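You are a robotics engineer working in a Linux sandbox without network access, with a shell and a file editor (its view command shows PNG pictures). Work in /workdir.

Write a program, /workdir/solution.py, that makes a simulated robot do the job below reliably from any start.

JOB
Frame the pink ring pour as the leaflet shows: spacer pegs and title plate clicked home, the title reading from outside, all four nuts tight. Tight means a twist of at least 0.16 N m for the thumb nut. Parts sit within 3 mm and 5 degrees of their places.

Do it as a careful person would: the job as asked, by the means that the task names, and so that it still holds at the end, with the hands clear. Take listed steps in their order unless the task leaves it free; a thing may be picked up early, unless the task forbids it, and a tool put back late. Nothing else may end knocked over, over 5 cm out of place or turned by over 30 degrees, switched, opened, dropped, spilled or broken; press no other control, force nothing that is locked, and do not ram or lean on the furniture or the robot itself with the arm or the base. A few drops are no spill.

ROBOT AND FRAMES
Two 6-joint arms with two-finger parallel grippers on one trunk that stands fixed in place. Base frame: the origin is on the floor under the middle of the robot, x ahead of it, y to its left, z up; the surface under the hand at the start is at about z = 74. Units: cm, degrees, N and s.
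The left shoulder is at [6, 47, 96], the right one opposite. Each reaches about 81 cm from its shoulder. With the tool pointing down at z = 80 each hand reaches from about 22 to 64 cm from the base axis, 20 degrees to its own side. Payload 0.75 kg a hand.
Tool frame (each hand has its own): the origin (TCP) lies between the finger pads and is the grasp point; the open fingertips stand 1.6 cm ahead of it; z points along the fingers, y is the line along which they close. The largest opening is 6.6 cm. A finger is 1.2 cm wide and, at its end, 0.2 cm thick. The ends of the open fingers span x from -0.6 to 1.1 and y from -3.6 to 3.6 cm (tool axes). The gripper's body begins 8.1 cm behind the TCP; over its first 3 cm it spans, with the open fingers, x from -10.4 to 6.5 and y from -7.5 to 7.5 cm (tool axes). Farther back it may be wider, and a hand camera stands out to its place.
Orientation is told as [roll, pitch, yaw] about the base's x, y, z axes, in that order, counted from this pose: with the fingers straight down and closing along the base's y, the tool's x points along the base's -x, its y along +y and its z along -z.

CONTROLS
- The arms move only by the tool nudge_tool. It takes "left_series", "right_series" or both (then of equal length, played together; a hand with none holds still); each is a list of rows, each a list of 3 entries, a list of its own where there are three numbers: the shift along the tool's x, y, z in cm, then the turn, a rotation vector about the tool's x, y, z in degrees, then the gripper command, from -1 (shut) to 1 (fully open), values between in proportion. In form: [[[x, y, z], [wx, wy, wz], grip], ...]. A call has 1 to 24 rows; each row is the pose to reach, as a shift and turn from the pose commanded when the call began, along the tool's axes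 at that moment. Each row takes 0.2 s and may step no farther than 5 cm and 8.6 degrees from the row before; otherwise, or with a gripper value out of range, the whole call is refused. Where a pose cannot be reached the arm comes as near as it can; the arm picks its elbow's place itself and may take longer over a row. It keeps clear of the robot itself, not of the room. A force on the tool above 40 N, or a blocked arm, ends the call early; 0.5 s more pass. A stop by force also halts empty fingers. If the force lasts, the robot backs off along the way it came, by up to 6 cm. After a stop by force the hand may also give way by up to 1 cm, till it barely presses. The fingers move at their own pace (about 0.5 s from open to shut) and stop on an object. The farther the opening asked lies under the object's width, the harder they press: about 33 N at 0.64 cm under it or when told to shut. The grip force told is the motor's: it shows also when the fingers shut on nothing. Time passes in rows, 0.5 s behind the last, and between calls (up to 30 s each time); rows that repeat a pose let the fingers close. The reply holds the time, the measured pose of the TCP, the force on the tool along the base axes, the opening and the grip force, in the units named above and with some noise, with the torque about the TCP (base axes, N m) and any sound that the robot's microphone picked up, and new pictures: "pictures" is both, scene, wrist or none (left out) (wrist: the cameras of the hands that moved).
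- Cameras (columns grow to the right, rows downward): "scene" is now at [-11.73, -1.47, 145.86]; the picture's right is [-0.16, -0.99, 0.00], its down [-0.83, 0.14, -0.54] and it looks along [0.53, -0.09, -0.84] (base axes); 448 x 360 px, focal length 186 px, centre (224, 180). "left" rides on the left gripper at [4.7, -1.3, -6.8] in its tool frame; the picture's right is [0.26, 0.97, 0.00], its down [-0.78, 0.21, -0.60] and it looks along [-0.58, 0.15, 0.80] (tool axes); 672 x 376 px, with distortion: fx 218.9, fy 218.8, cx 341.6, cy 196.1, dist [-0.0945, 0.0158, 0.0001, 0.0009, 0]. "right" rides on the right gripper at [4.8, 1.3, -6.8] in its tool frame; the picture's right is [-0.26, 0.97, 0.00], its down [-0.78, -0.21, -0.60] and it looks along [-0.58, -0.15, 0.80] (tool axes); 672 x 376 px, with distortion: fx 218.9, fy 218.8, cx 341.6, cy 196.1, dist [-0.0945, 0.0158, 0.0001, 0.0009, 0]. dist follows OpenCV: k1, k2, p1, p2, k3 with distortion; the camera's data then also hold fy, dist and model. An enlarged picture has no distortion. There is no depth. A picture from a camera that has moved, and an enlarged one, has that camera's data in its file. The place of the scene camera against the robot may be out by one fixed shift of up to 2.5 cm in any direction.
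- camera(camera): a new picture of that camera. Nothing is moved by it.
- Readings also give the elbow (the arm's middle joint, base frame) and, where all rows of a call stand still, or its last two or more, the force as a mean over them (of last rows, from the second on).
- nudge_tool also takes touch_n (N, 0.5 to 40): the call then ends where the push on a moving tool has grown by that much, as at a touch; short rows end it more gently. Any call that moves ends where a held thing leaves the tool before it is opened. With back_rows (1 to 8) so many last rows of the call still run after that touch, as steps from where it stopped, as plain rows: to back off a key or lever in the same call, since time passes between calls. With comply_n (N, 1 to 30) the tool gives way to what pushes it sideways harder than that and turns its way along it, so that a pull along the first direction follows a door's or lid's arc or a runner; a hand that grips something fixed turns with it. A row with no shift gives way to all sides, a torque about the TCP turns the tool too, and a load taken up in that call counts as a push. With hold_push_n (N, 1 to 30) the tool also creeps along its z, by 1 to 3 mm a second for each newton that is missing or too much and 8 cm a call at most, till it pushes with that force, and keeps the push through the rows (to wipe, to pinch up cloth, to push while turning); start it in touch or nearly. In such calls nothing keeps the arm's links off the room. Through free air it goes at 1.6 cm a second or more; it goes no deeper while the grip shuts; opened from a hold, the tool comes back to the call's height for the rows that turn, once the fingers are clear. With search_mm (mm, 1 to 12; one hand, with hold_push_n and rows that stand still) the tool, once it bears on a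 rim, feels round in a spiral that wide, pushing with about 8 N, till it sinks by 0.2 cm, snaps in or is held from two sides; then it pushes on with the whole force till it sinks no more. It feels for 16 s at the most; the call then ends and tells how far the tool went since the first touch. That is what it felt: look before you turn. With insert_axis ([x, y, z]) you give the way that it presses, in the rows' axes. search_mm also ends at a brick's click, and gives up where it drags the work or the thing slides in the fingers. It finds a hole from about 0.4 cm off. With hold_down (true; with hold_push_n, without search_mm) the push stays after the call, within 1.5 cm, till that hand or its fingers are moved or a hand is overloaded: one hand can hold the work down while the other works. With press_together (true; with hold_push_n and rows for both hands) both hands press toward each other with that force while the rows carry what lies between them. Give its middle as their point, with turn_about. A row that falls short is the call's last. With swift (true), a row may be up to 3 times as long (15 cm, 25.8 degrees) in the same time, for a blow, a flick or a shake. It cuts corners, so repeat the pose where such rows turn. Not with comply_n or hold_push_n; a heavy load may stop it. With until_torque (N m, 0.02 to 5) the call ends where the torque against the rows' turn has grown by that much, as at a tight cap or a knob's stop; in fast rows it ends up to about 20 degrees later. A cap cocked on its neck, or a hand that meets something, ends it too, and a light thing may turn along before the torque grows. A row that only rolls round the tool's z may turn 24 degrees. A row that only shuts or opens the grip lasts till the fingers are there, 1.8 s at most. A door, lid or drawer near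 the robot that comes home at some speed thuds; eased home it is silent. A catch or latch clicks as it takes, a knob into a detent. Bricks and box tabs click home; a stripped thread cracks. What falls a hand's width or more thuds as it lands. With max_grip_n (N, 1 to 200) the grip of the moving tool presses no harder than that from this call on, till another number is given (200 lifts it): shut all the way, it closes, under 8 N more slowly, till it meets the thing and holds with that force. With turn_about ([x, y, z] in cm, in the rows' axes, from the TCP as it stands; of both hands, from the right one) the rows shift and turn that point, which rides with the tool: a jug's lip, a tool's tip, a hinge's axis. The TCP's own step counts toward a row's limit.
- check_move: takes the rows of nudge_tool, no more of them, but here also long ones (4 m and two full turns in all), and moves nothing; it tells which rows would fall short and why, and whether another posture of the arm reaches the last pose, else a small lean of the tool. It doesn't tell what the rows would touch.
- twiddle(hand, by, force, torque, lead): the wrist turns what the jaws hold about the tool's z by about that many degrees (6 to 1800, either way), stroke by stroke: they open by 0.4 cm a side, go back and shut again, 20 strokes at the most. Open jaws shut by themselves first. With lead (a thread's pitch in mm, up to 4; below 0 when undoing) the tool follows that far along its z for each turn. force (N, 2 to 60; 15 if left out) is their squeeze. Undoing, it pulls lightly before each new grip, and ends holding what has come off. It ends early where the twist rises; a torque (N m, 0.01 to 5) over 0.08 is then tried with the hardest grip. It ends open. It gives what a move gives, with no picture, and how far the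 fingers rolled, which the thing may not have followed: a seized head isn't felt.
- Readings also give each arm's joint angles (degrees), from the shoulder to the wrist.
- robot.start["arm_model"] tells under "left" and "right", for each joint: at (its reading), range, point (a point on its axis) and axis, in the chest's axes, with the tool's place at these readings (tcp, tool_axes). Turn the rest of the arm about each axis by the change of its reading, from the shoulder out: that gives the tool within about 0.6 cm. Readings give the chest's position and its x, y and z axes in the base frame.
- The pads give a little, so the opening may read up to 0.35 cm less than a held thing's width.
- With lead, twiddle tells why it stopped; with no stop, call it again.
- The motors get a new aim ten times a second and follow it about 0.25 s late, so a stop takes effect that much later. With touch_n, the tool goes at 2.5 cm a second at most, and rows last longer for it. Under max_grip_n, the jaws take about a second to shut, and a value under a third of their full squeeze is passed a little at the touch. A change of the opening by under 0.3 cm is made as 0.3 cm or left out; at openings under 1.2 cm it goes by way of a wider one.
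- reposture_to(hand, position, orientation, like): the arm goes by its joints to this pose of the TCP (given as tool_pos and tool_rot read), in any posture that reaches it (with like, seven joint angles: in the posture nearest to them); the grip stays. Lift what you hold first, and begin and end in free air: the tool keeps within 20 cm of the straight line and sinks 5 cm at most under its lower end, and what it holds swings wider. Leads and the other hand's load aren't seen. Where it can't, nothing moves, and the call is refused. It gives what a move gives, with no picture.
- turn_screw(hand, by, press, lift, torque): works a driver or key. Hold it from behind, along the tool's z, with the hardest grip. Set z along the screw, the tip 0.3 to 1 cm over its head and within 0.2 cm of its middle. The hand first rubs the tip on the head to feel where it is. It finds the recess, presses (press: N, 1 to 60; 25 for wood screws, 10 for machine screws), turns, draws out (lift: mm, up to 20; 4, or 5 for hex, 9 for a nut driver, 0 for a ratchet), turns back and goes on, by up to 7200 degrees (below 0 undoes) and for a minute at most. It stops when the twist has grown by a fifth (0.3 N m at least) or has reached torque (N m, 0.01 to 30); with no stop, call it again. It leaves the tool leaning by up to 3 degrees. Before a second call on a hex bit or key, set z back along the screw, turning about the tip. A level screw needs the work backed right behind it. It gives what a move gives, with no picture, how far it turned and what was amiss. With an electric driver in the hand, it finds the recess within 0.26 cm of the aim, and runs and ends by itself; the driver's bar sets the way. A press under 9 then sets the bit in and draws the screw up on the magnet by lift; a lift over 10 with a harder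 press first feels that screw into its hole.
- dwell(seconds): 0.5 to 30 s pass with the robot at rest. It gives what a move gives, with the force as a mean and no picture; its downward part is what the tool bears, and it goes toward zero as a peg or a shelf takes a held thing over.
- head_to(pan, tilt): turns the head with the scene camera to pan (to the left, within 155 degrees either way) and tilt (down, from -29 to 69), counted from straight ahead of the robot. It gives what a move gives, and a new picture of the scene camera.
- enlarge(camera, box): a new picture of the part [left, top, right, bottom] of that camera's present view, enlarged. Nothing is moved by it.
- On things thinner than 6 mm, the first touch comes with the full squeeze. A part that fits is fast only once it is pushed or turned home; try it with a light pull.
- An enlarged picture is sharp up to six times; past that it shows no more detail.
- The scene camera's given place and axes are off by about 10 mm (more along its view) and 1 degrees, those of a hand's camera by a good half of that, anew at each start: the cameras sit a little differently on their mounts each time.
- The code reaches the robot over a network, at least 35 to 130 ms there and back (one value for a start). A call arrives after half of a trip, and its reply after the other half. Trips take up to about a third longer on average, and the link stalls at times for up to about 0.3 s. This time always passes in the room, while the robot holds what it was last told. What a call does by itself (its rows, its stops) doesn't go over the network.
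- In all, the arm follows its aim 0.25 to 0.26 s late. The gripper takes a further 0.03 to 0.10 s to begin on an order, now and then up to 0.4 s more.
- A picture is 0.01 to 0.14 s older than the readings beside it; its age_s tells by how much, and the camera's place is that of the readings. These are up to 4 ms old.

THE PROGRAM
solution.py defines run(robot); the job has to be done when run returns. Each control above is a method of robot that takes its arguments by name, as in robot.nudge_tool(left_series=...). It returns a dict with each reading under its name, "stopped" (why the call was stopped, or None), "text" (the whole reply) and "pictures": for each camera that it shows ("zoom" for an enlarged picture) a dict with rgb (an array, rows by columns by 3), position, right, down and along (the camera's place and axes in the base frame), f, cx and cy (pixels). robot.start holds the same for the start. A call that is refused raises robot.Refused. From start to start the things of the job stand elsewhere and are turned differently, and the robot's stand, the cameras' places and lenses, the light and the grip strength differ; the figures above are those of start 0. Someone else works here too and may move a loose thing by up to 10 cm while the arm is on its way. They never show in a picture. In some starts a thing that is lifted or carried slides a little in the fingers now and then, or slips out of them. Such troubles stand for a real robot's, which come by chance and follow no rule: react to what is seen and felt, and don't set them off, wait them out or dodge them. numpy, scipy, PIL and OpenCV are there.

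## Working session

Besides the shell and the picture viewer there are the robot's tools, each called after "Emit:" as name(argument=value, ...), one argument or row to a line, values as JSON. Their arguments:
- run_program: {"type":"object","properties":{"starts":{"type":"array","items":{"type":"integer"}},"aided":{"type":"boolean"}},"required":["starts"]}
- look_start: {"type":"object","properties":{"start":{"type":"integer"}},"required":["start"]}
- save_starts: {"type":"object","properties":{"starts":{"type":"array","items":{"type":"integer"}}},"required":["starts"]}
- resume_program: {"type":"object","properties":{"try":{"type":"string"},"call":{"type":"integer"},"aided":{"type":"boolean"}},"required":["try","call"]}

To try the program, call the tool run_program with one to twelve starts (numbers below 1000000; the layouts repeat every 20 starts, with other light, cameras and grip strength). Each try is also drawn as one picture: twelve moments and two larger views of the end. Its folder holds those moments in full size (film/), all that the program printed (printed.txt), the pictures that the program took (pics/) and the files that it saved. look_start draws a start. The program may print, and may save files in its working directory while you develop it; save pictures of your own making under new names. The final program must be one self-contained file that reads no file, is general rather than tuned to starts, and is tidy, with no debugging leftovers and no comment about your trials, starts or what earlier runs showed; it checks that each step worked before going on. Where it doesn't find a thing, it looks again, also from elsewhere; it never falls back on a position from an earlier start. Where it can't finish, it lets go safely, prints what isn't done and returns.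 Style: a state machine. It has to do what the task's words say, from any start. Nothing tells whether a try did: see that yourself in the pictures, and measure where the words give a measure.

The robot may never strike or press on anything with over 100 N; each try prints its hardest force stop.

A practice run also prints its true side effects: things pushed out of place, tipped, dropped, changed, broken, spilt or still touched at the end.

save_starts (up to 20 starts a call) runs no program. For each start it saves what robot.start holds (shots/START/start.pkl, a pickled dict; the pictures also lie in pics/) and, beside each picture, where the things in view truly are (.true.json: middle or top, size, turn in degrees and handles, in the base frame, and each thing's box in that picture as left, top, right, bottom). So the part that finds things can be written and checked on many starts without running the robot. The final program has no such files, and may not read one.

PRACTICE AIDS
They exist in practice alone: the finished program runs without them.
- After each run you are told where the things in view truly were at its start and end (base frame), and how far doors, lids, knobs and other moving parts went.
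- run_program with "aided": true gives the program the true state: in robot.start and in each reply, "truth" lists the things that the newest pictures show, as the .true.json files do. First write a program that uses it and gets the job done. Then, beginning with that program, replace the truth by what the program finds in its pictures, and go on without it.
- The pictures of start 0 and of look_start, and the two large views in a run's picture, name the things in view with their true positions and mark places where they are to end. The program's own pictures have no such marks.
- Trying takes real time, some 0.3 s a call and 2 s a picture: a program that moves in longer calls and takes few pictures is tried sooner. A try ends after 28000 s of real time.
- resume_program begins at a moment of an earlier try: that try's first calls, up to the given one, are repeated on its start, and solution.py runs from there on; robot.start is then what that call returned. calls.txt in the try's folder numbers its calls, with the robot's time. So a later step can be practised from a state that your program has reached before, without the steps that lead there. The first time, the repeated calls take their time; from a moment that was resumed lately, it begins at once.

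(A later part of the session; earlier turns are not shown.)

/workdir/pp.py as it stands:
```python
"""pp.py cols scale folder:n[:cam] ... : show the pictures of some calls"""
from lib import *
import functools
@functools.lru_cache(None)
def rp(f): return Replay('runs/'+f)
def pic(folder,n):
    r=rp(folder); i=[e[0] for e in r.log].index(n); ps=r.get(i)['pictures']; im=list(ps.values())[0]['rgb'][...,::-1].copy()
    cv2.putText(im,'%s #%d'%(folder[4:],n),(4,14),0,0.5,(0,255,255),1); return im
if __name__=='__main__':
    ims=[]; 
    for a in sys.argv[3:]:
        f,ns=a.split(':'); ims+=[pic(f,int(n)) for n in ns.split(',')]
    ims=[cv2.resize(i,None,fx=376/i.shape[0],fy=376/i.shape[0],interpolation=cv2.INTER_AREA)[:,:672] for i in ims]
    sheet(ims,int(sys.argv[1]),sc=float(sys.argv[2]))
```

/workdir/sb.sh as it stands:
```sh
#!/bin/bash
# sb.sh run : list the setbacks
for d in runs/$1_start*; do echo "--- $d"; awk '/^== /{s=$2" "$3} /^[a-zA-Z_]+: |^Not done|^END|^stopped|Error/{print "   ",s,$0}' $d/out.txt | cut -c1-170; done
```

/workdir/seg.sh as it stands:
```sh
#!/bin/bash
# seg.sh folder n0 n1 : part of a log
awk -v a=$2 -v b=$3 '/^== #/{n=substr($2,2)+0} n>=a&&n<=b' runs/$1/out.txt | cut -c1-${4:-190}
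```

View /workdir/v/a.png

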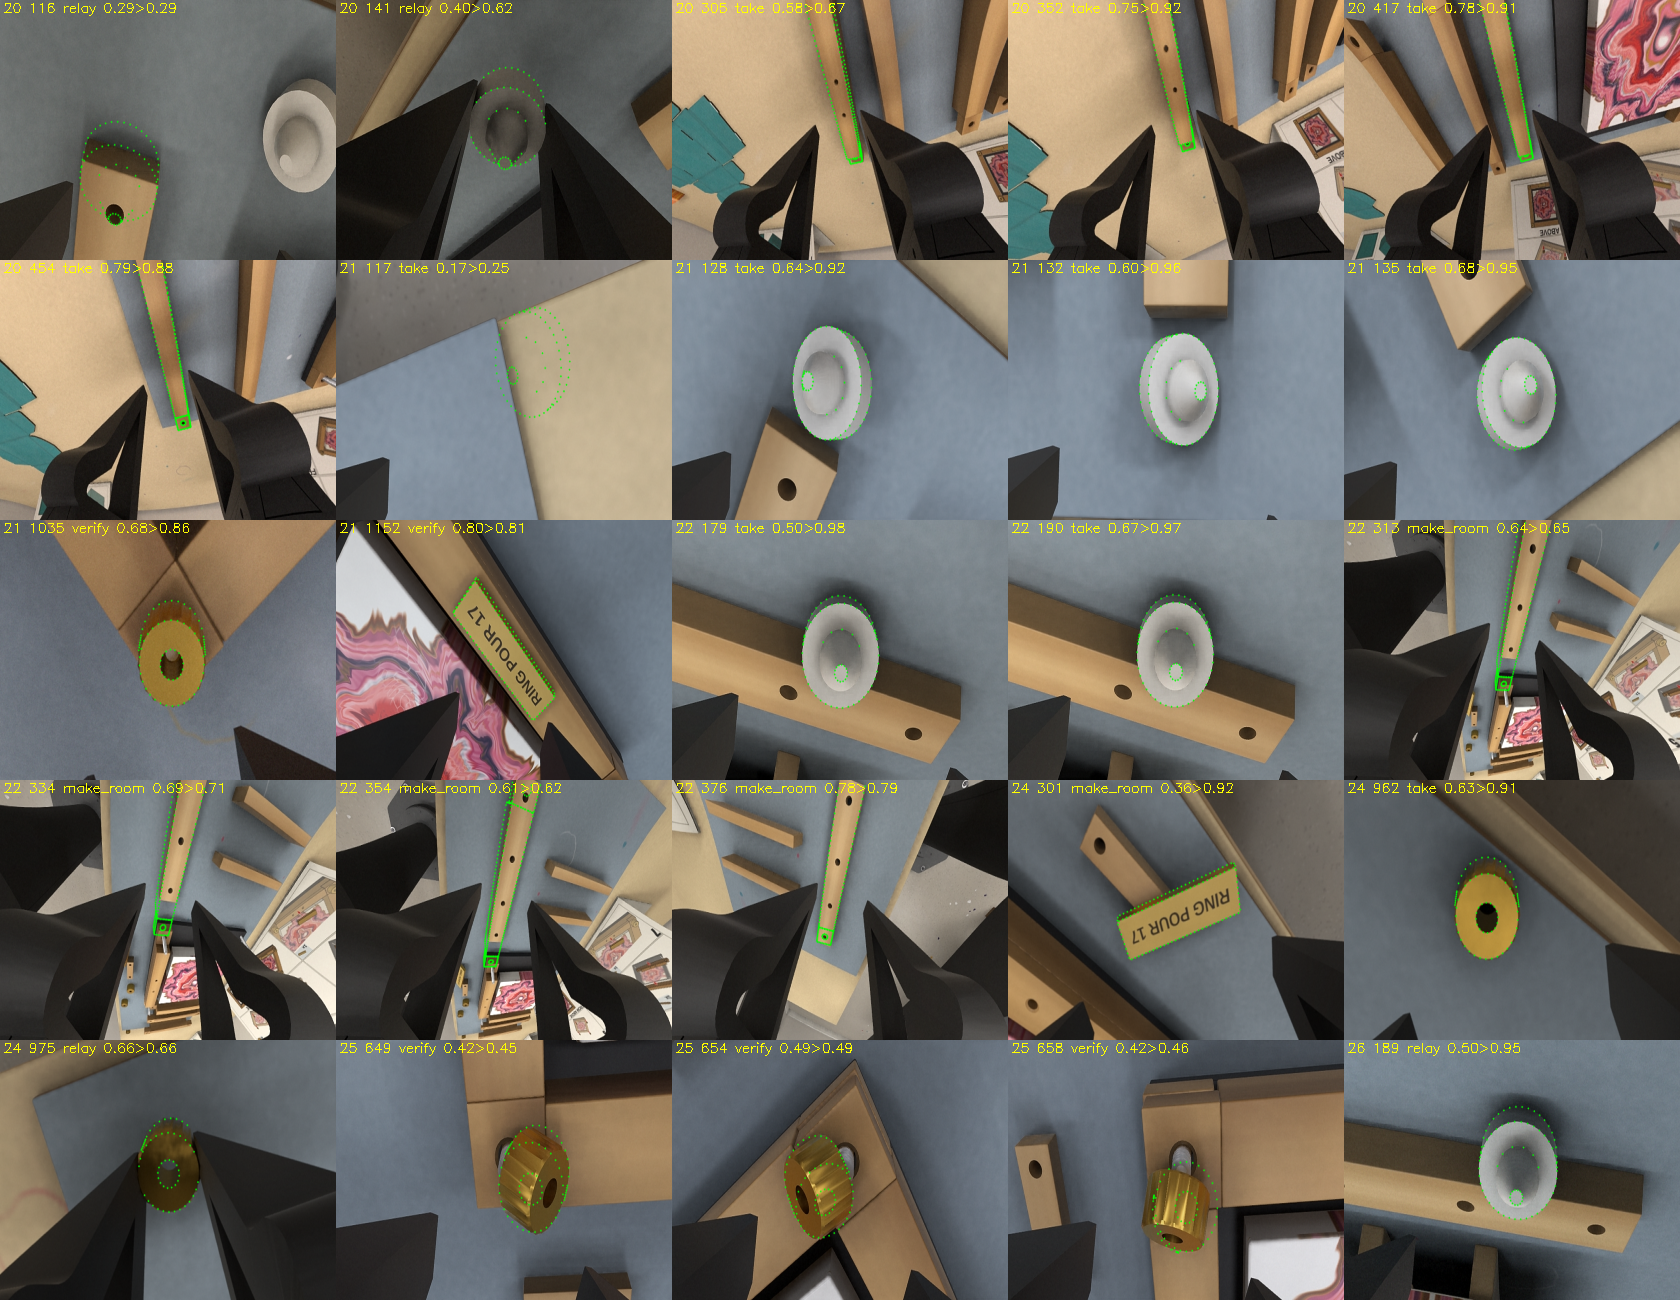

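View /workdir/v/b.png

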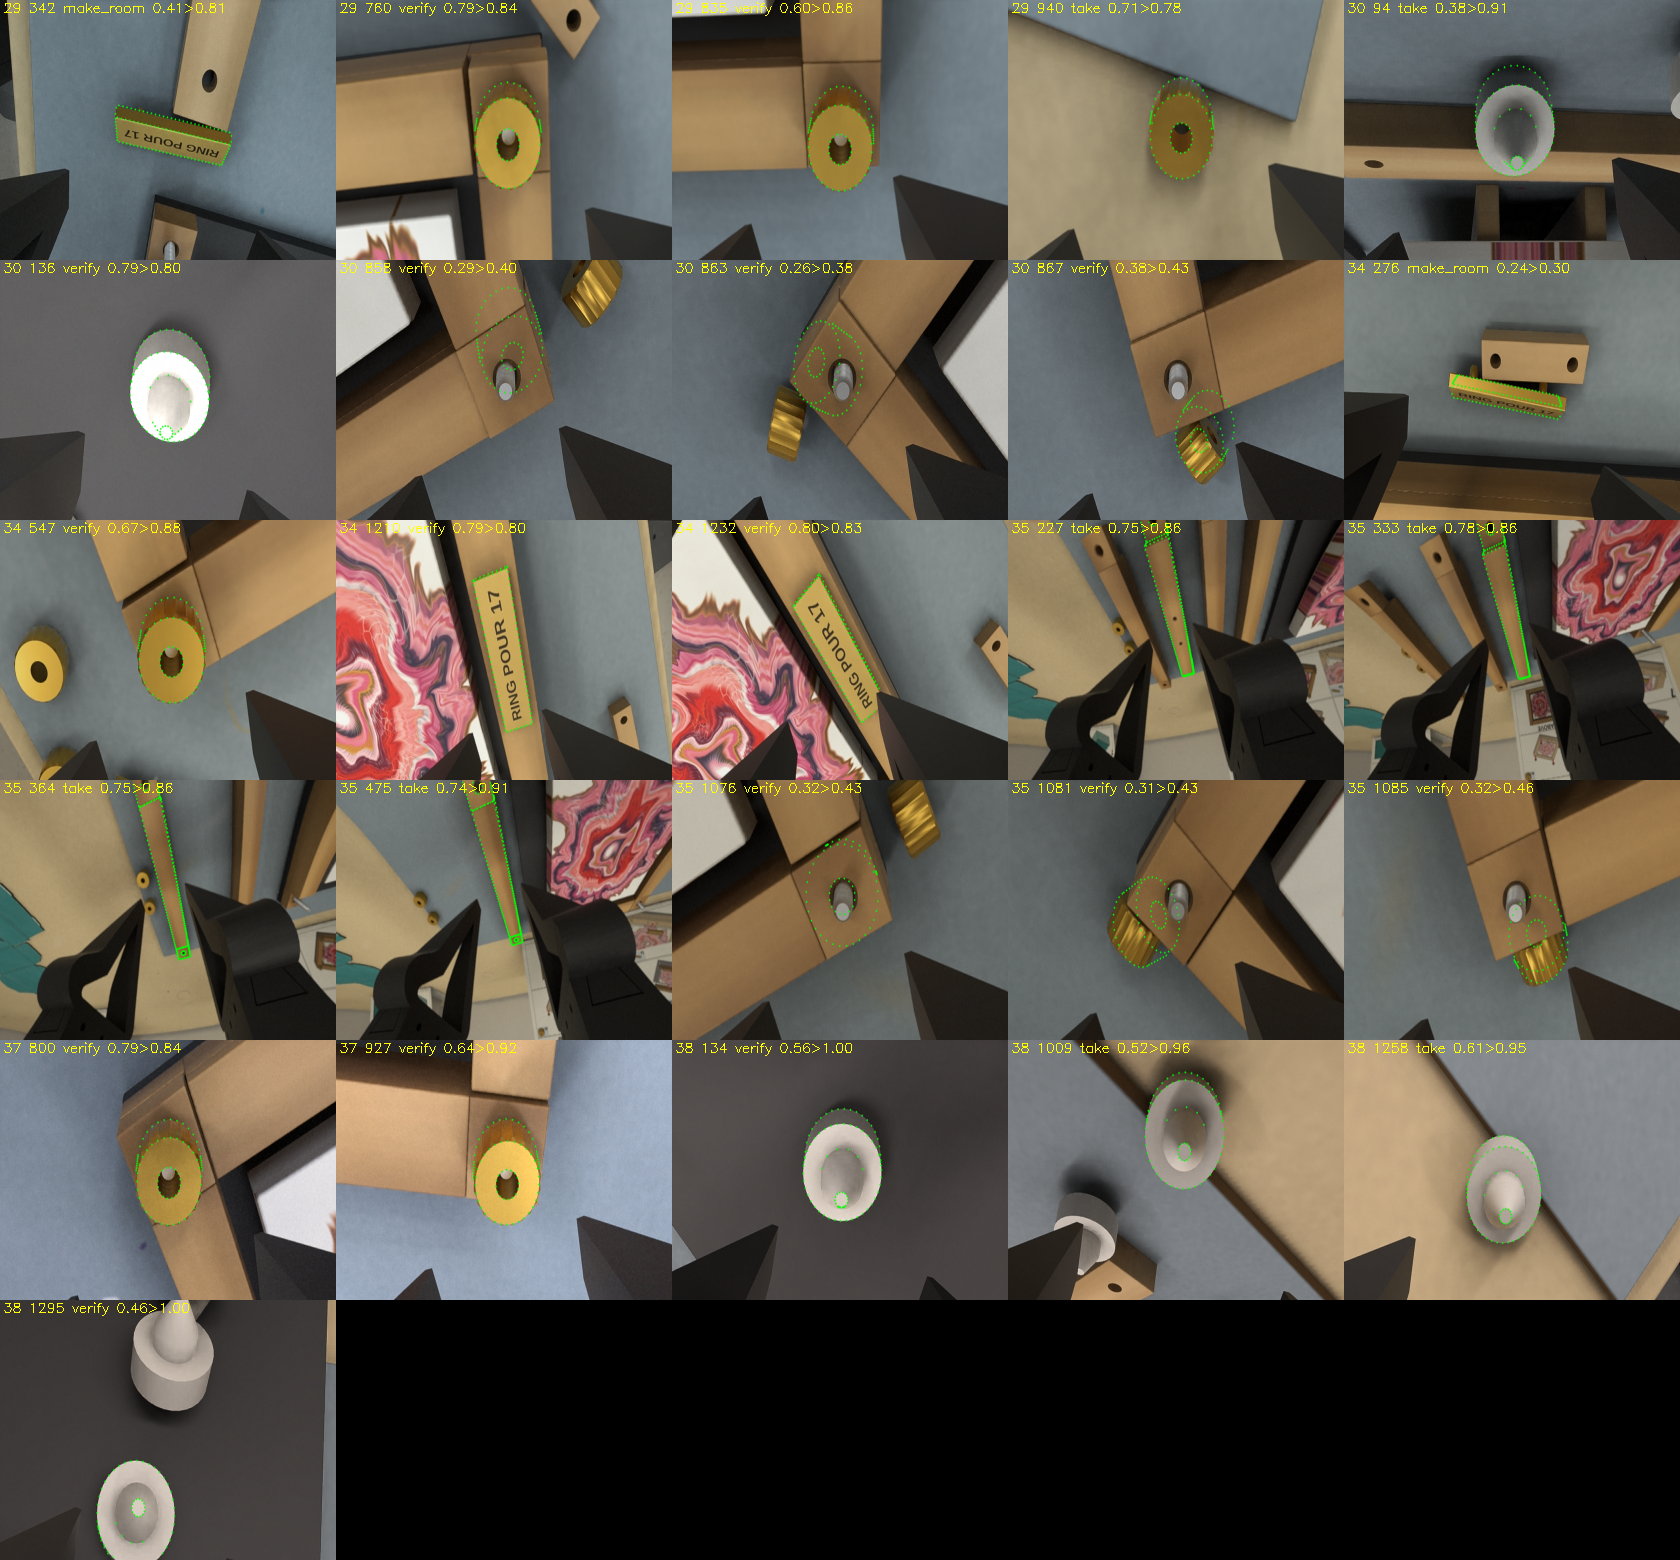

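```bash
cd /workdir && ./sb.sh 035 2>&1 | head -120
```

```text
--- runs/035_start20
    #112 173s relay: the spacer peg is not where it was seen
    #303 486s take: the drilled rail is not where it was seen
    #1052 1733s END steps 102 setbacks 2 t 1742 filled 14
--- runs/035_start21
    #114 181s take: the spacer peg is not where it was seen
    #125 193s take: the fingers missed the spacer peg
    #182 277s take: the left arm was stopped: out of reach
    #336 520s relay: the lower rail cannot be put aside
    #348 542s relay: the lower rail cannot be put aside
    #1189 1858s END steps 119 setbacks 5 t 1866 filled 14
--- runs/035_start22
    #175 279s take: the spacer peg is not where it was seen
    #190 306s relay: no spacer peg can be brought to its seat
    #306 505s make_room: the fingers missed the upper rail
    #328 537s make_room: the fingers missed the upper rail
    #348 566s make_room: the fingers missed the upper rail
    #369 598s make_room: the fingers missed the upper rail
    #579 912s take: the right arm was stopped: stopped in row 3 (right hand): the held thing left the tool; the commanded pose is now the measured one
    #591 930s stopped
    #591 930s END steps 76 setbacks 7 t 930 filled 9
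--- runs/035_start24
    #293 473s make_room: the title plate is not where it was seen
    #1145 1822s END steps 104 setbacks 1 t 1830 filled 14
--- runs/035_start25
    #370 577s take: the fingers missed the upper rail
    #536 823s fasten: the right arm was stopped: stopped in row 22 (right hand): the held thing left the tool; the commanded pose is now the measured one
    #654 1035s verify: the thumb nut is not on its seat
    #1114 1697s relay: no thumb nut can be brought to its seat
    #1181 1799s Not done: thumb nut, title plate.
    #1181 1799s END steps 113 setbacks 4 t 1803 filled 12
--- runs/035_start26
    #182 278s relay: the spacer peg is not where it was seen
    #309 483s insert: the right arm was stopped: stopped in row 4 (right hand): the held thing left the tool; the commanded pose is now the measured one
    #314 489s verify: the drilled rail is not on its seat
    #472 701s insert: the right arm was stopped: stopped in row 5 (right hand): the held thing left the tool; the commanded pose is now the measured one
    #477 706s verify: the lower rail is not on its seat
    #600 881s insert: the right arm was stopped: stopped in row 1 (right hand): the held thing left the tool; the commanded pose is now the measured one
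    #608 890s verify: the upper rail is not on its seat
    #611 894s stopped
    #611 894s END steps 74 setbacks 7 t 894 filled 8
--- runs/035_start29
    #334 531s make_room: the title plate is not where it was seen
    #1112 1794s END steps 98 setbacks 1 t 1807 filled 14
--- runs/035_start30
    #85 135s take: the spacer peg is not where it was seen
    #592 936s fasten: the right arm was stopped: stopped in row 12 (right hand): the held thing left the tool; the commanded pose is now the measured one
    #704 1132s fasten: the right arm was stopped: stopped in row 16 (right hand): the held thing left the tool; the commanded pose is now the measured one
    #863 1392s verify: the thumb nut is not on its seat
    #952 1524s Not done: thumb nut, title plate.
    #952 1524s END steps 98 setbacks 4 t 1527 filled 12
--- runs/035_start34
    #268 416s make_room: the title plate is not where it was seen
    #1014 1553s turn_frame: the frame does not get to where it is wanted
    #1261 1907s END steps 106 setbacks 2 t 1916 filled 14
--- runs/035_start35
    #711 1100s turn_frame: the frame does not get to where it is wanted
    #1081 1681s verify: the thumb nut is not on its seat
    #1170 1819s Not done: thumb nut, title plate.
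    #1170 1819s END steps 103 setbacks 2 t 1823 filled 12
--- runs/035_start37
    #1063 1687s END steps 91 setbacks 0 t 1700 filled 14
--- runs/035_start38
    #54 86s take: the fingers missed the spacer peg
    #1005 1307s take: the spacer peg is not where it was seen
    #1064 1396s insert: the spacer peg does not go in
    #1130 1501s insert: the spacer peg is not to be seen in the fingers
    #1182 1582s insert: the left arm was stopped: out of reach
    #1471 2010s stopped
    #1471 2010s END steps 130 setbacks 5 t 2010 filled 1
```

```bash
cd /workdir && grep -n -B6 -A3 "left the tool" runs/035_start26/out.txt | cut -c1-220 | head -80
```

```text
131-== #300 470s choose
132-  plan 0.2s back [51.26 -7.8  75.8   0.29  0.  ] seat 5 stay True
133-== #300 470s take
134-  examine drilled rail #302 q 0.94 [ 46.16 -35.2   74.68   1.36   0.21] (was [ 46.12 -35.25  74.64   1.37   0.46]) 0.0s
135-  grasp right #308 tip [ 43.57 -35.31  76.42] miss [-0.09 -0.05  0.02] rot [ 0.13  0.3  -0.09] F [-2.4 -1.5  2.1] w 2.38
136-== #309 483s insert
137:    #310 485s nudge_tool: stopped in row 4 (right hand): the held thing left the tool; the commanded pose is now the measured one
138:insert: the right arm was stopped: stopped in row 4 (right hand): the held thing left the tool; the commanded pose is now the measured one
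139-== #310 485s recover
140-== #311 485s verify
141-  watch #314 True [51.27 -7.78 75.8   0.28  0.  ] 0.0s
--
232-== #462 682s choose
233-  plan 0.9s back [ 50.42  -9.55  75.8  -89.61   0.  ] seat 6 stay True
234-== #462 682s take
235-  examine lower rail #465 q 0.96 [ 48.37 -23.93  74.7   -3.76   0.39] (was [ 48.36 -23.95  74.67  -3.66   0.55]) 0.0s
236-  grasp right #471 tip [ 45.88 -23.78  76.32] miss [ 0.02 -0.02  0.05] rot [ 0.08 -0.35 -0.14] F [1.8 0.1 5.2] w 2.34
237-== #472 701s insert
238:    #473 703s nudge_tool: stopped in row 5 (right hand): the held thing left the tool; the commanded pose is now the measured one
239:insert: the right arm was stopped: stopped in row 5 (right hand): the held thing left the tool; the commanded pose is now the measured one
240-== #473 703s recover
241-== #474 704s verify
242-  watch #477 True [ 50.43  -9.52  75.8  -89.5    0.  ] 0.0s
--
324-== #590 865s choose
325-  plan 0.7s back [ 48.95 -11.42  75.8  179.4    0.  ] seat 8 stay True
326-== #590 865s take
327-  examine upper rail #592 q 0.97 [ 53.29 -29.51  74.69  -0.13   0.31] (was [ 53.21 -29.58  74.66  -0.05   0.45]) 0.0s
328-  grasp right #599 tip [ 50.82 -29.47  76.29] miss [ 0.04  0.03 -0.24] rot [-0.16 -0.53  0.02] F [1.9 0.3 1.8] w 2.31
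329-== #600 881s insert
330:    #601 882s nudge_tool: stopped in row 1 (right hand): the held thing left the tool; the commanded pose is now the measured one
331:insert: the right arm was stopped: stopped in row 1 (right hand): the held thing left the tool; the commanded pose is now the measured one
332-== #601 882s recover
333-== #605 887s verify
334-  watch #608 True [ 49.01 -11.42  75.8  179.44   0.  ] 0.1s
```

```bash
cd /workdir && ./seg.sh 035_start22 560 600 | head -40; ./seg.sh 035_start26 309 345 | head -50; grep -l "left the tool" runs/*/out.txt | head -30; grep -c "" runs/035_start26/calls.txt; ls runs | wc -l
```

```text
== #577 912s verify
  watch #579 True [  45.56   -8.42   75.76 -167.46    0.  ] 0.1s
  locate #579 [  45.65   -8.43   75.69 -167.09    0.09] d [-0.08  0.03 -0.07  0.08 -0.04  0.38]
  measured #579 upper rail [ 0.03 -0.04  0.05 -0.13  0.71] fast False
== #579 912s choose
  plan 1.1s back [  45.56   -8.42   75.76 -167.46    0.  ] seat 11 stay True
== #579 912s take
  examine thumb nut #582 q 0.95 [ 45.76 -45.77  75.16  -3.06   1.28] (was [ 44.74 -44.7   75.86  -0.69   0.  ]) 0.1s
  examine thumb nut #585 q 0.95 [ 45.73 -45.76  75.16  -3.06   1.47] (was [ 45.76 -45.77  75.16  -3.06   1.28]) 0.1s
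  grasp right #590 tip [ 45.71 -45.99  74.42] miss [ 0.06 -0.01 -0.01] rot [-0.24  0.37 -0.18] F [-0.5  0.7  2.6] w 1.76
    #591 930s nudge_tool: stopped in row 3 (right hand): the held thing left the tool; the commanded pose is now the measured one
take: the right arm was stopped: stopped in row 3 (right hand): the held thing left the tool; the commanded pose is now the measured one
== #591 930s recover
stopped
END steps 76 setbacks 7 t 930 filled 9
== #309 483s insert
    #310 485s nudge_tool: stopped in row 4 (right hand): the held thing left the tool; the commanded pose is now the measured one
insert: the right arm was stopped: stopped in row 4 (right hand): the held thing left the tool; the commanded pose is now the measured one
== #310 485s recover
== #311 485s verify
  watch #314 True [51.27 -7.78 75.8   0.28  0.  ] 0.0s
  locate #314 [51.26 -7.77 75.73  0.24  0.31] d [-0.01  0.01 -0.07 -0.24 -0.19 -0.04]
  measured #314 drilled rail None fast False
== #314 489s verify
  watch #317 True [51.27 -7.78 75.8   0.27  0.  ] 0.0s
  locate #317 [51.27 -7.8  75.73  0.15  0.23] d [-0.   -0.02 -0.07 -0.1  -0.21 -0.12]
  measured #317 drilled rail None fast False
verify: the drilled rail is not on its seat
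== #317 493s recover
== #318 494s survey
  watch #320 True [51.28 -7.78 75.8   0.28  0.  ] 0.0s
  survey 1.6s upper rail [ 53.2 -40.8  -0.1]; upper rail [ 53.2 -29.6  -0. ]; lower rail [ 48.4 -24.   -3.6]; drilled rail [ 45.1 -34.8   0. ]; thumb nut [ 44.6 -48.4  -0.2]; thumb nut [ 35.
== #323 498s choose
  plan 0.2s back [51.28 -7.78 75.8   0.28  0.  ] seat 5 stay True
== #323 498s take
  examine drilled rail #325 q 0.93 [ 45.16 -34.8   74.69  -0.09   0.35] (was [ 45.11 -34.79  74.66   0.04   0.53]) 0.0s
  grasp right #333 tip [ 40.71 -34.88  76.21] miss [ 0.05 -0.09 -0.04] rot [-0.43 -0.39 -0.07] F [-0.4 -0.2  2.4] w 2.34
== #334 516s insert
  watch #338 True [51.27 -7.77 75.8   0.3   0.  ] 0.0s
  locate #338 [51.18 -7.79 75.85  0.26  0.32] d [-0.08 -0.01  0.05 -0.32  0.01 -0.04]
  held #338 True [  -3.97    0.11    3.52   -1.56 -175.39    0.14] w 2.34
    bring #339 h 4.72 -> 4.67 F [ 6.5  6.9 -2.6]
  lineup 4.01 #344 tip [ 41.44 -12.17  81.46] miss [ 0.01  0.01 -0.1 ] rot [ 0.1   0.01 -0.01] F [0.1 0.  1.5] w 2.34
    rub #345 r 0.35 tip [ 41.44 -12.16  81.08] F [0.9 0.4 0.6]
    rub #346 r 0.35 tip [ 41.44 -12.29  80.73] F [-4.  -4.2  1.8]
    rub #347 r 0.35 tip [ 41.38 -12.21  80.32] F [-0.9 -1.4  0.7]
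    feel_down #347 until 3.10 -> 2.87 F [-0.9 -1.4  0.7]
    feel_down #354 until 0.15 -> 0.15 F [1.7 0.2 1.2]
runs/031_start8/out.txt
runs/034_start0/out.txt
runs/034_start6/out.txt
runs/034_start8/out.txt
runs/035_start22/out.txt
runs/035_start25/out.txt
runs/035_start26/out.txt
runs/035_start30/out.txt
611
76
```

```bash
cd /workdir && ./seg.sh 035_start34 900 1060 | grep -v "roll #\|centre #" | cut -c1-150 | head -120
```

```text
== #917 1434s turn_frame
  grip 0.2s left [-9.8   0.    1.75] n 20/20
  watch #921 True [ 48.27   5.01  75.7  -27.29   0.  ] 0.1s
  locate #921 [ 48.22   5.11  75.75 -27.32   0.1 ] d [-0.09  0.07  0.05 -0.09 -0.03 -0.03]
  grasp left #928 tip [39.56  9.61 77.28] miss [ 0.05 -0.01 -0.14] rot [ 0.35  0.23 -0.05] F [-1.3  2.7  1.8] w 2.35
  watch #931 True [ 48.51   5.28  75.7  -29.34   0.  ] 0.1s
    lead #931 True want [ 48.56   5.16  75.7  -31.08   0.  ] w 2.35 F [ 4.7 -7.3 -5.7]
  watch #933 True [ 49.18   5.97  75.7  -43.01   0.  ] 0.1s
    lead #933 True want [ 48.56   5.16  75.7  -45.86   0.  ] w 2.38 F [ 5.  -3.4 -3.6]
  watch #935 True [ 49.55   5.95  75.7  -55.37   0.  ] 0.5s
    lead #935 True want [ 48.56   5.16  75.7  -60.64   0.  ] w 2.51 F [-5.1  5.2  0.2]
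  watch #937 True [ 50.24   5.92  75.7  -67.47   0.  ] 0.7s
    lead #937 False want [ 48.56   5.16  75.7  -75.42   0.  ] w 2.74 F [-4.4  3.9 -0.3]
  watch #941 True [ 50.2    6.01  75.7  -66.54   0.  ] 0.1s
== #941 1467s turn_frame
  grip 0.2s left [-9.8  -2.5   1.75] n 9/9
  watch #945 True [ 50.2    6.01  75.7  -66.55   0.  ] 0.1s
  locate #945 [ 50.15   6.07  75.71 -66.75   0.07] d [-0.08 -0.02  0.01 -0.06 -0.03 -0.2 ]
  grasp left #950 tip [43.99 14.1  77.56] miss [ 0.01  0.01 -0.01] rot [0.54 0.03 0.06] F [-1.6  1.1  4.7] w 2.35
  watch #953 True [ 50.21   6.01  75.7  -66.6    0.  ] 0.1s
    lead #953 True want [ 49.25   5.11  75.7  -68.51   0.  ] w 2.35 F [ 8.7 -4.3 -6. ]
  watch #955 True [ 49.97   5.44  75.7  -63.92   0.  ] 0.5s
    lead #955 False want [ 47.35   3.31  75.7  -72.46   0.  ] w 2.48 F [10.3 -2.9 -6.8]
  watch #959 True [ 49.94   5.41  75.7  -63.53   0.  ] 0.1s
== #959 1491s turn_frame
  grip 0.2s left [-9.8   0.    1.75] n 12/12
  watch #962 True [ 49.93   5.42  75.7  -63.55   0.  ] 0.1s
  locate #962 [ 49.97   5.52  75.58 -63.72   0.28] d [-0.08  0.09 -0.12 -0.03  0.28 -0.17]
  grasp left #967 tip [45.63 14.33 77.37] miss [-0.    0.03 -0.17] rot [ 0.68  0.07 -0.04] F [-0.3  0.3  3.9] w 2.35
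  watch #970 True [ 49.93   5.43  75.7  -63.51   0.  ] 0.1s
    lead #970 True want [ 49.02   5.24  75.7  -63.53   0.  ] w 2.35 F [16.3 -9.1 -7.6]
  watch #972 True [ 49.99   6.49  75.7  -66.32   0.  ] 0.5s
    lead #972 False want [ 48.56   5.16  75.7  -75.42   0.  ] w 2.46 F [-3.6  4.3 -3.3]
  watch #976 True [ 49.99   6.49  75.7  -66.25   0.  ] 0.1s
== #976 1510s turn_frame
  grip 0.2s left [-9.8   0.    1.75] n 9/9
  watch #979 True [ 49.99   6.49  75.7  -66.24   0.  ] 0.1s
  locate #979 [ 49.9    6.57  75.7  -66.45   0.18] d [-0.11 -0.06  0.01 -0.07  0.16 -0.21]
  grasp left #987 tip [46.01 15.59 77.25] miss [ 0.02  0.04 -0.21] rot [ 0.53  0.05 -0.12] F [-2.2  1.   1.4] w 2.35
  watch #990 True [ 50.03   6.54  75.7  -66.46   0.  ] 0.1s
    lead #990 True want [ 49.09   5.48  75.7  -68.28   0.  ] w 2.35 F [-4.   5.7 -3.7]
  watch #992 True [ 49.77   5.59  75.7  -63.73   0.  ] 0.5s
    lead #992 False want [ 47.28   3.47  75.7  -72.36   0.  ] w 2.48 F [-3.4 11.2 -0.5]
  watch #996 True [ 49.75   5.59  75.7  -63.67   0.  ] 0.1s
== #996 1533s turn_frame
  grip 0.2s left [-9.8   0.    1.75] n 11/11
  watch #999 True [ 49.74   5.59  75.7  -63.74   0.  ] 0.1s
  locate #999 [ 49.67   5.64  75.67 -63.76   0.21] d [-0.07 -0.05 -0.02 -0.08  0.2  -0.03]
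  grasp left #1005 tip [45.34 14.41 77.4 ] miss [ 0.   -0.01 -0.15] rot [ 0.09  0.4  -0.09] F [-0.7  0.9  3.2] w 2.35
  watch #1008 True [ 49.72   5.55  75.7  -63.03   0.  ] 0.1s
    lead #1008 True want [ 48.56   5.16  75.7  -63.67   0.  ] w 2.35 F [15.5 -8.7 -9. ]
  watch #1010 True [ 49.87   6.1   75.7  -65.66   0.  ] 0.5s
    lead #1010 False want [ 48.12   4.62  75.7  -75.42   0.  ] w 2.51 F [-0.7  4.8 -3.6]
  watch #1014 True [ 49.79   6.07  75.7  -65.26   0.  ] 0.1s
== #1014 1553s turn_frame
turn_frame: the frame does not get to where it is wanted
== #1014 1553s recover
== #1017 1557s survey
  watch #1019 True [ 49.79   6.08  75.7  -65.22   0.  ] 0.1s
  survey 0.8s thumb nut [ 30.3 -12.8  -0.4]; title plate [ 32.4 -20.1  44. ]
== #1022 1561s choose
  plan 0.3s back [ 49.79   6.08  75.7  -65.22   0.  ] seat 12 stay True
== #1022 1561s take
  examine thumb nut #1025 q 0.93 [ 30.36 -12.97  75.74  -0.96   1.16] (was [ 30.3  -12.84  75.8   -0.42   0.  ]) 0.2s
  grasp right #1031 tip [ 30.04 -13.12  74.81] miss [-0.09 -0.09  0.01] rot [-0.25 -0.08 -0.01] F [-2.1 -2.   2.7] w 1.88
== #1032 1576s insert
  watch #1036 True [ 49.75   6.14  75.7  -65.23   0.  ] 0.1s
  locate #1036 [ 49.73   6.05  75.73 -65.05   0.32] d [ 0.08 -0.05  0.04 -0.02  0.32  0.18]
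  held #1036 True [  -0.06   -0.      0.62   23.25 -177.24    0.34] w 1.88
    bring #1037 h 2.15 -> 2.05 F [ 6.   6.6 -2.4]
  lineup 1.12 #1042 tip [44.74 -7.13 79.81] miss [-0.03  0.04 -0.35] rot [0.09 0.21 0.31] F [0.2 1.3 0.1] w 1.88
    bring #1043 h 0.45 -> 0.59 F [-5.  -3.9  4.1]
== #1046 1598s verify
  watch #1048 True [ 49.77   6.11  75.7  -65.29   0.  ] 0.1s
  locate #1048 [ 49.71   6.03  75.62 -65.19   0.12] d [ 0.05 -0.09 -0.07 -0.07  0.09  0.09]
  examine thumb nut #1049 q 0.89 [ 44.96  -6.95  80.19 -65.9    0.87] (was [ 44.93  -6.98  79.62 -65.19   0.12]) 0.2s
  measured #1049 thumb nut [-0.02  0.04  0.57 -0.71  0.94] fast False
== #1049 1598s fasten
    #1103 1709s nudge_tool: stopped in row 13 (right hand): the torque grew by the amount asked; the commanded pose is now the measured one
    #1106 1715s nudge_tool: stopped in row 7 (right hand): the torque grew by the amount asked; the commanded pose is now the measured one
```

```bash
cd /workdir && python3 pp.py 3 1.3 035_start34:921,935,937,955,972,1019; ./seg.sh 035_start35 590 715 | grep -v "roll #\|centre #\|locate" | cut -c1-130 | head -90
```

```text
== #594 959s turn_frame
  grip 0.2s left [ 9.8  -6.    1.75] n 29/64
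  watch #597 True [ 51.59  -3.56  75.74 179.49   0.  ] 0.1s
  grasp left #602 tip [41.83  2.67 77.46] miss [-0.03  0.1  -0.01] rot [0.79 0.13 0.03] F [-1.5  0.1  3.8] w 2.31
  watch #605 True [ 51.29  -2.96  75.74 178.53   0.  ] 0.1s
    lead #605 True want [ 51.89  -2.1   75.74 179.9    0.  ] w 2.31 F [  8.1 -14.5  -5.2]
  watch #607 True [ 51.2   -0.79  75.74 176.59   0.  ] 0.1s
    lead #607 False want [ 52.4    0.6   75.74 179.9    0.  ] w 2.34 F [  5.4 -13.6  -5.9]
  watch #611 True [ 51.12  -0.7   75.74 176.45   0.  ] 0.1s
== #611 982s turn_frame
  grip 0.2s left [ 9.8  -2.5   1.75] n 30/61
  watch #614 True [ 51.11  -0.69  75.74 176.45   0.  ] 0.1s
  grasp left #620 tip [41.45  2.29 77.37] miss [-0.07 -0.07  0.16] rot [ 0.65 -0.06 -0.03] F [-2.5  4.5  1.7] w 2.31
  watch #623 True [ 50.87  -0.28  75.74 175.08   0.  ] 0.1s
    lead #623 True want [ 51.56   0.5   75.74 176.45   0.  ] w 2.32 F [  8.9 -13.9  -4.2]
  watch #625 True [ 51.08   1.24  75.74 173.01   0.  ] 0.1s
    lead #625 False want [ 52.43   2.91  75.74 176.45   0.  ] w 2.33 F [  5.1 -13.8  -4. ]
  watch #629 True [ 50.95   1.43  75.74 172.55   0.  ] 0.1s
== #629 1003s turn_frame
  grip 0.2s left [9.8  0.   1.75] n 29/57
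  watch #632 True [ 50.95   1.41  75.74 172.5    0.  ] 0.1s
  grasp left #638 tip [41.24  2.64 77.36] miss [-0.07 -0.05  0.16] rot [ 0.64 -0.02  0.17] F [ 0.8 -0.5  5.4] w 2.31
  watch #641 True [ 50.84   1.63  75.74 171.65   0.  ] 0.1s
    lead #641 True want [ 51.62   2.54  75.74 172.55   0.  ] w 2.31 F [  7.5 -12.9  -3.8]
  watch #643 True [ 51.51   2.78  75.74 168.6    0.  ] 0.1s
    lead #643 False want [ 52.96   4.76  75.74 172.55   0.  ] w 2.32 F [  2.1 -13.1  -2.4]
  watch #647 True [ 51.47   2.94  75.74 168.13   0.  ] 0.1s
== #647 1023s turn_frame
  grip 0.2s left [9.8  2.5  1.75] n 28/53
  watch #650 True [ 51.5    2.97  75.74 168.13   0.  ] 0.1s
  grasp left #656 tip [41.36  2.45 77.12] miss [-0.07  0.09  0.04] rot [ 0.93  0.05 -0.03] F [-4.7  8.3  0.6] w 2.31
  watch #659 True [ 51.49   3.02  75.74 167.76   0.  ] 0.1s
    lead #659 True want [ 52.2    3.89  75.74 168.13   0.  ] w 2.31 F [  4.8 -12.6  -3.6]
  watch #661 True [ 52.54   4.4   75.74 162.02   0.  ] 0.1s
    lead #661 True want [ 53.3    5.32  75.74 164.14   0.  ] w 2.31 F [  3.8 -11.1  -7.3]
  watch #663 True [ 54.47   5.99  75.74 151.41   0.  ] 0.1s
    lead #663 True want [ 53.3    5.32  75.74 148.15   0.  ] w 2.32 F [ 4.3 -8.3 -5.4]
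  watch #665 True [ 54.27   6.01  75.74 134.85   0.  ] 0.1s
    lead #665 True want [ 53.3    5.32  75.74 132.17   0.  ] w 2.34 F [ 6.6 -6.7 -2.9]
  watch #667 True [ 54.42   6.32  75.74 121.25   0.  ] 0.4s
    lead #667 True want [ 53.3    5.32  75.74 116.19   0.  ] w 2.43 F [-1.6  1.5 -1.6]
  watch #669 True [ 55.17   6.96  75.74 111.27   0.  ] 0.6s
    lead #669 False want [ 53.3    5.32  75.74 100.21   0.  ] w 2.74 F [-5.2  6.6  0. ]
  watch #673 True [ 55.19   7.03  75.74 111.24   0.  ] 0.1s
== #673 1052s turn_frame
  grip 0.2s left [9.8  4.5  1.75] n 38/38
  watch #677 True [ 55.17   7.04  75.74 111.15   0.  ] 0.1s
  grasp left #684 tip [47.31 14.55 77.5 ] miss [-0.22 -0.11  0.44] rot [ 0.44  0.86 -0.06] F [-7.5  4.8  9.2] w 2.32
  watch #687 True [ 55.15   7.03  75.74 111.36   0.  ] 0.1s
    lead #687 True want [ 54.24   6.18  75.74 111.24   0.  ] w 2.32 F [ 3.4 -0.6 -3.2]
  watch #689 True [ 54.91   6.58  75.74 113.96   0.  ] 0.5s
    lead #689 False want [ 53.3    5.32  75.74 103.4    0.  ] w 2.49 F [10.3 -9.8 -5.3]
  watch #693 True [ 55.03   6.96  75.74 112.04   0.  ] 0.1s
== #693 1080s turn_frame
  grip 0.1s left [9.8  4.5  1.75] n 38/38
  watch #696 True [ 55.05   6.96  75.74 111.99   0.  ] 0.1s
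  grasp left #702 tip [47.02 14.39 77.65] miss [-0.13 -0.01  0.24] rot [ 0.82  0.29 -0.02] F [-3.7  1.3  4.9] w 2.32
  watch #705 True [ 55.06   6.96  75.74 112.33   0.  ] 0.1s
    lead #705 True want [ 54.16   6.14  75.74 112.04   0.  ] w 2.32 F [ 6.   0.4 -3.9]
  watch #707 True [ 54.92   6.77  75.74 113.44   0.  ] 0.3s
    lead #707 False want [ 53.3    5.32  75.74 104.07   0.  ] w 2.46 F [11.8 -7.8 -7.2]
  watch #711 True [ 54.93   6.9   75.74 112.94   0.  ] 0.1s
== #711 1100s turn_frame
turn_frame: the frame does not get to where it is wanted
== #711 1100s recover
== #714 1104s survey
  watch #716 True [ 54.93   6.93  75.74 112.98   0.  ] 0.1s
  survey 0.6s thumb nut [ 54.9 -32.5   0.2]; thumb nut [33.6 -8.6  0.2]; thumb nut [ 38.2 -17.    0.2]; title plate [ 34.9  14.  1
```

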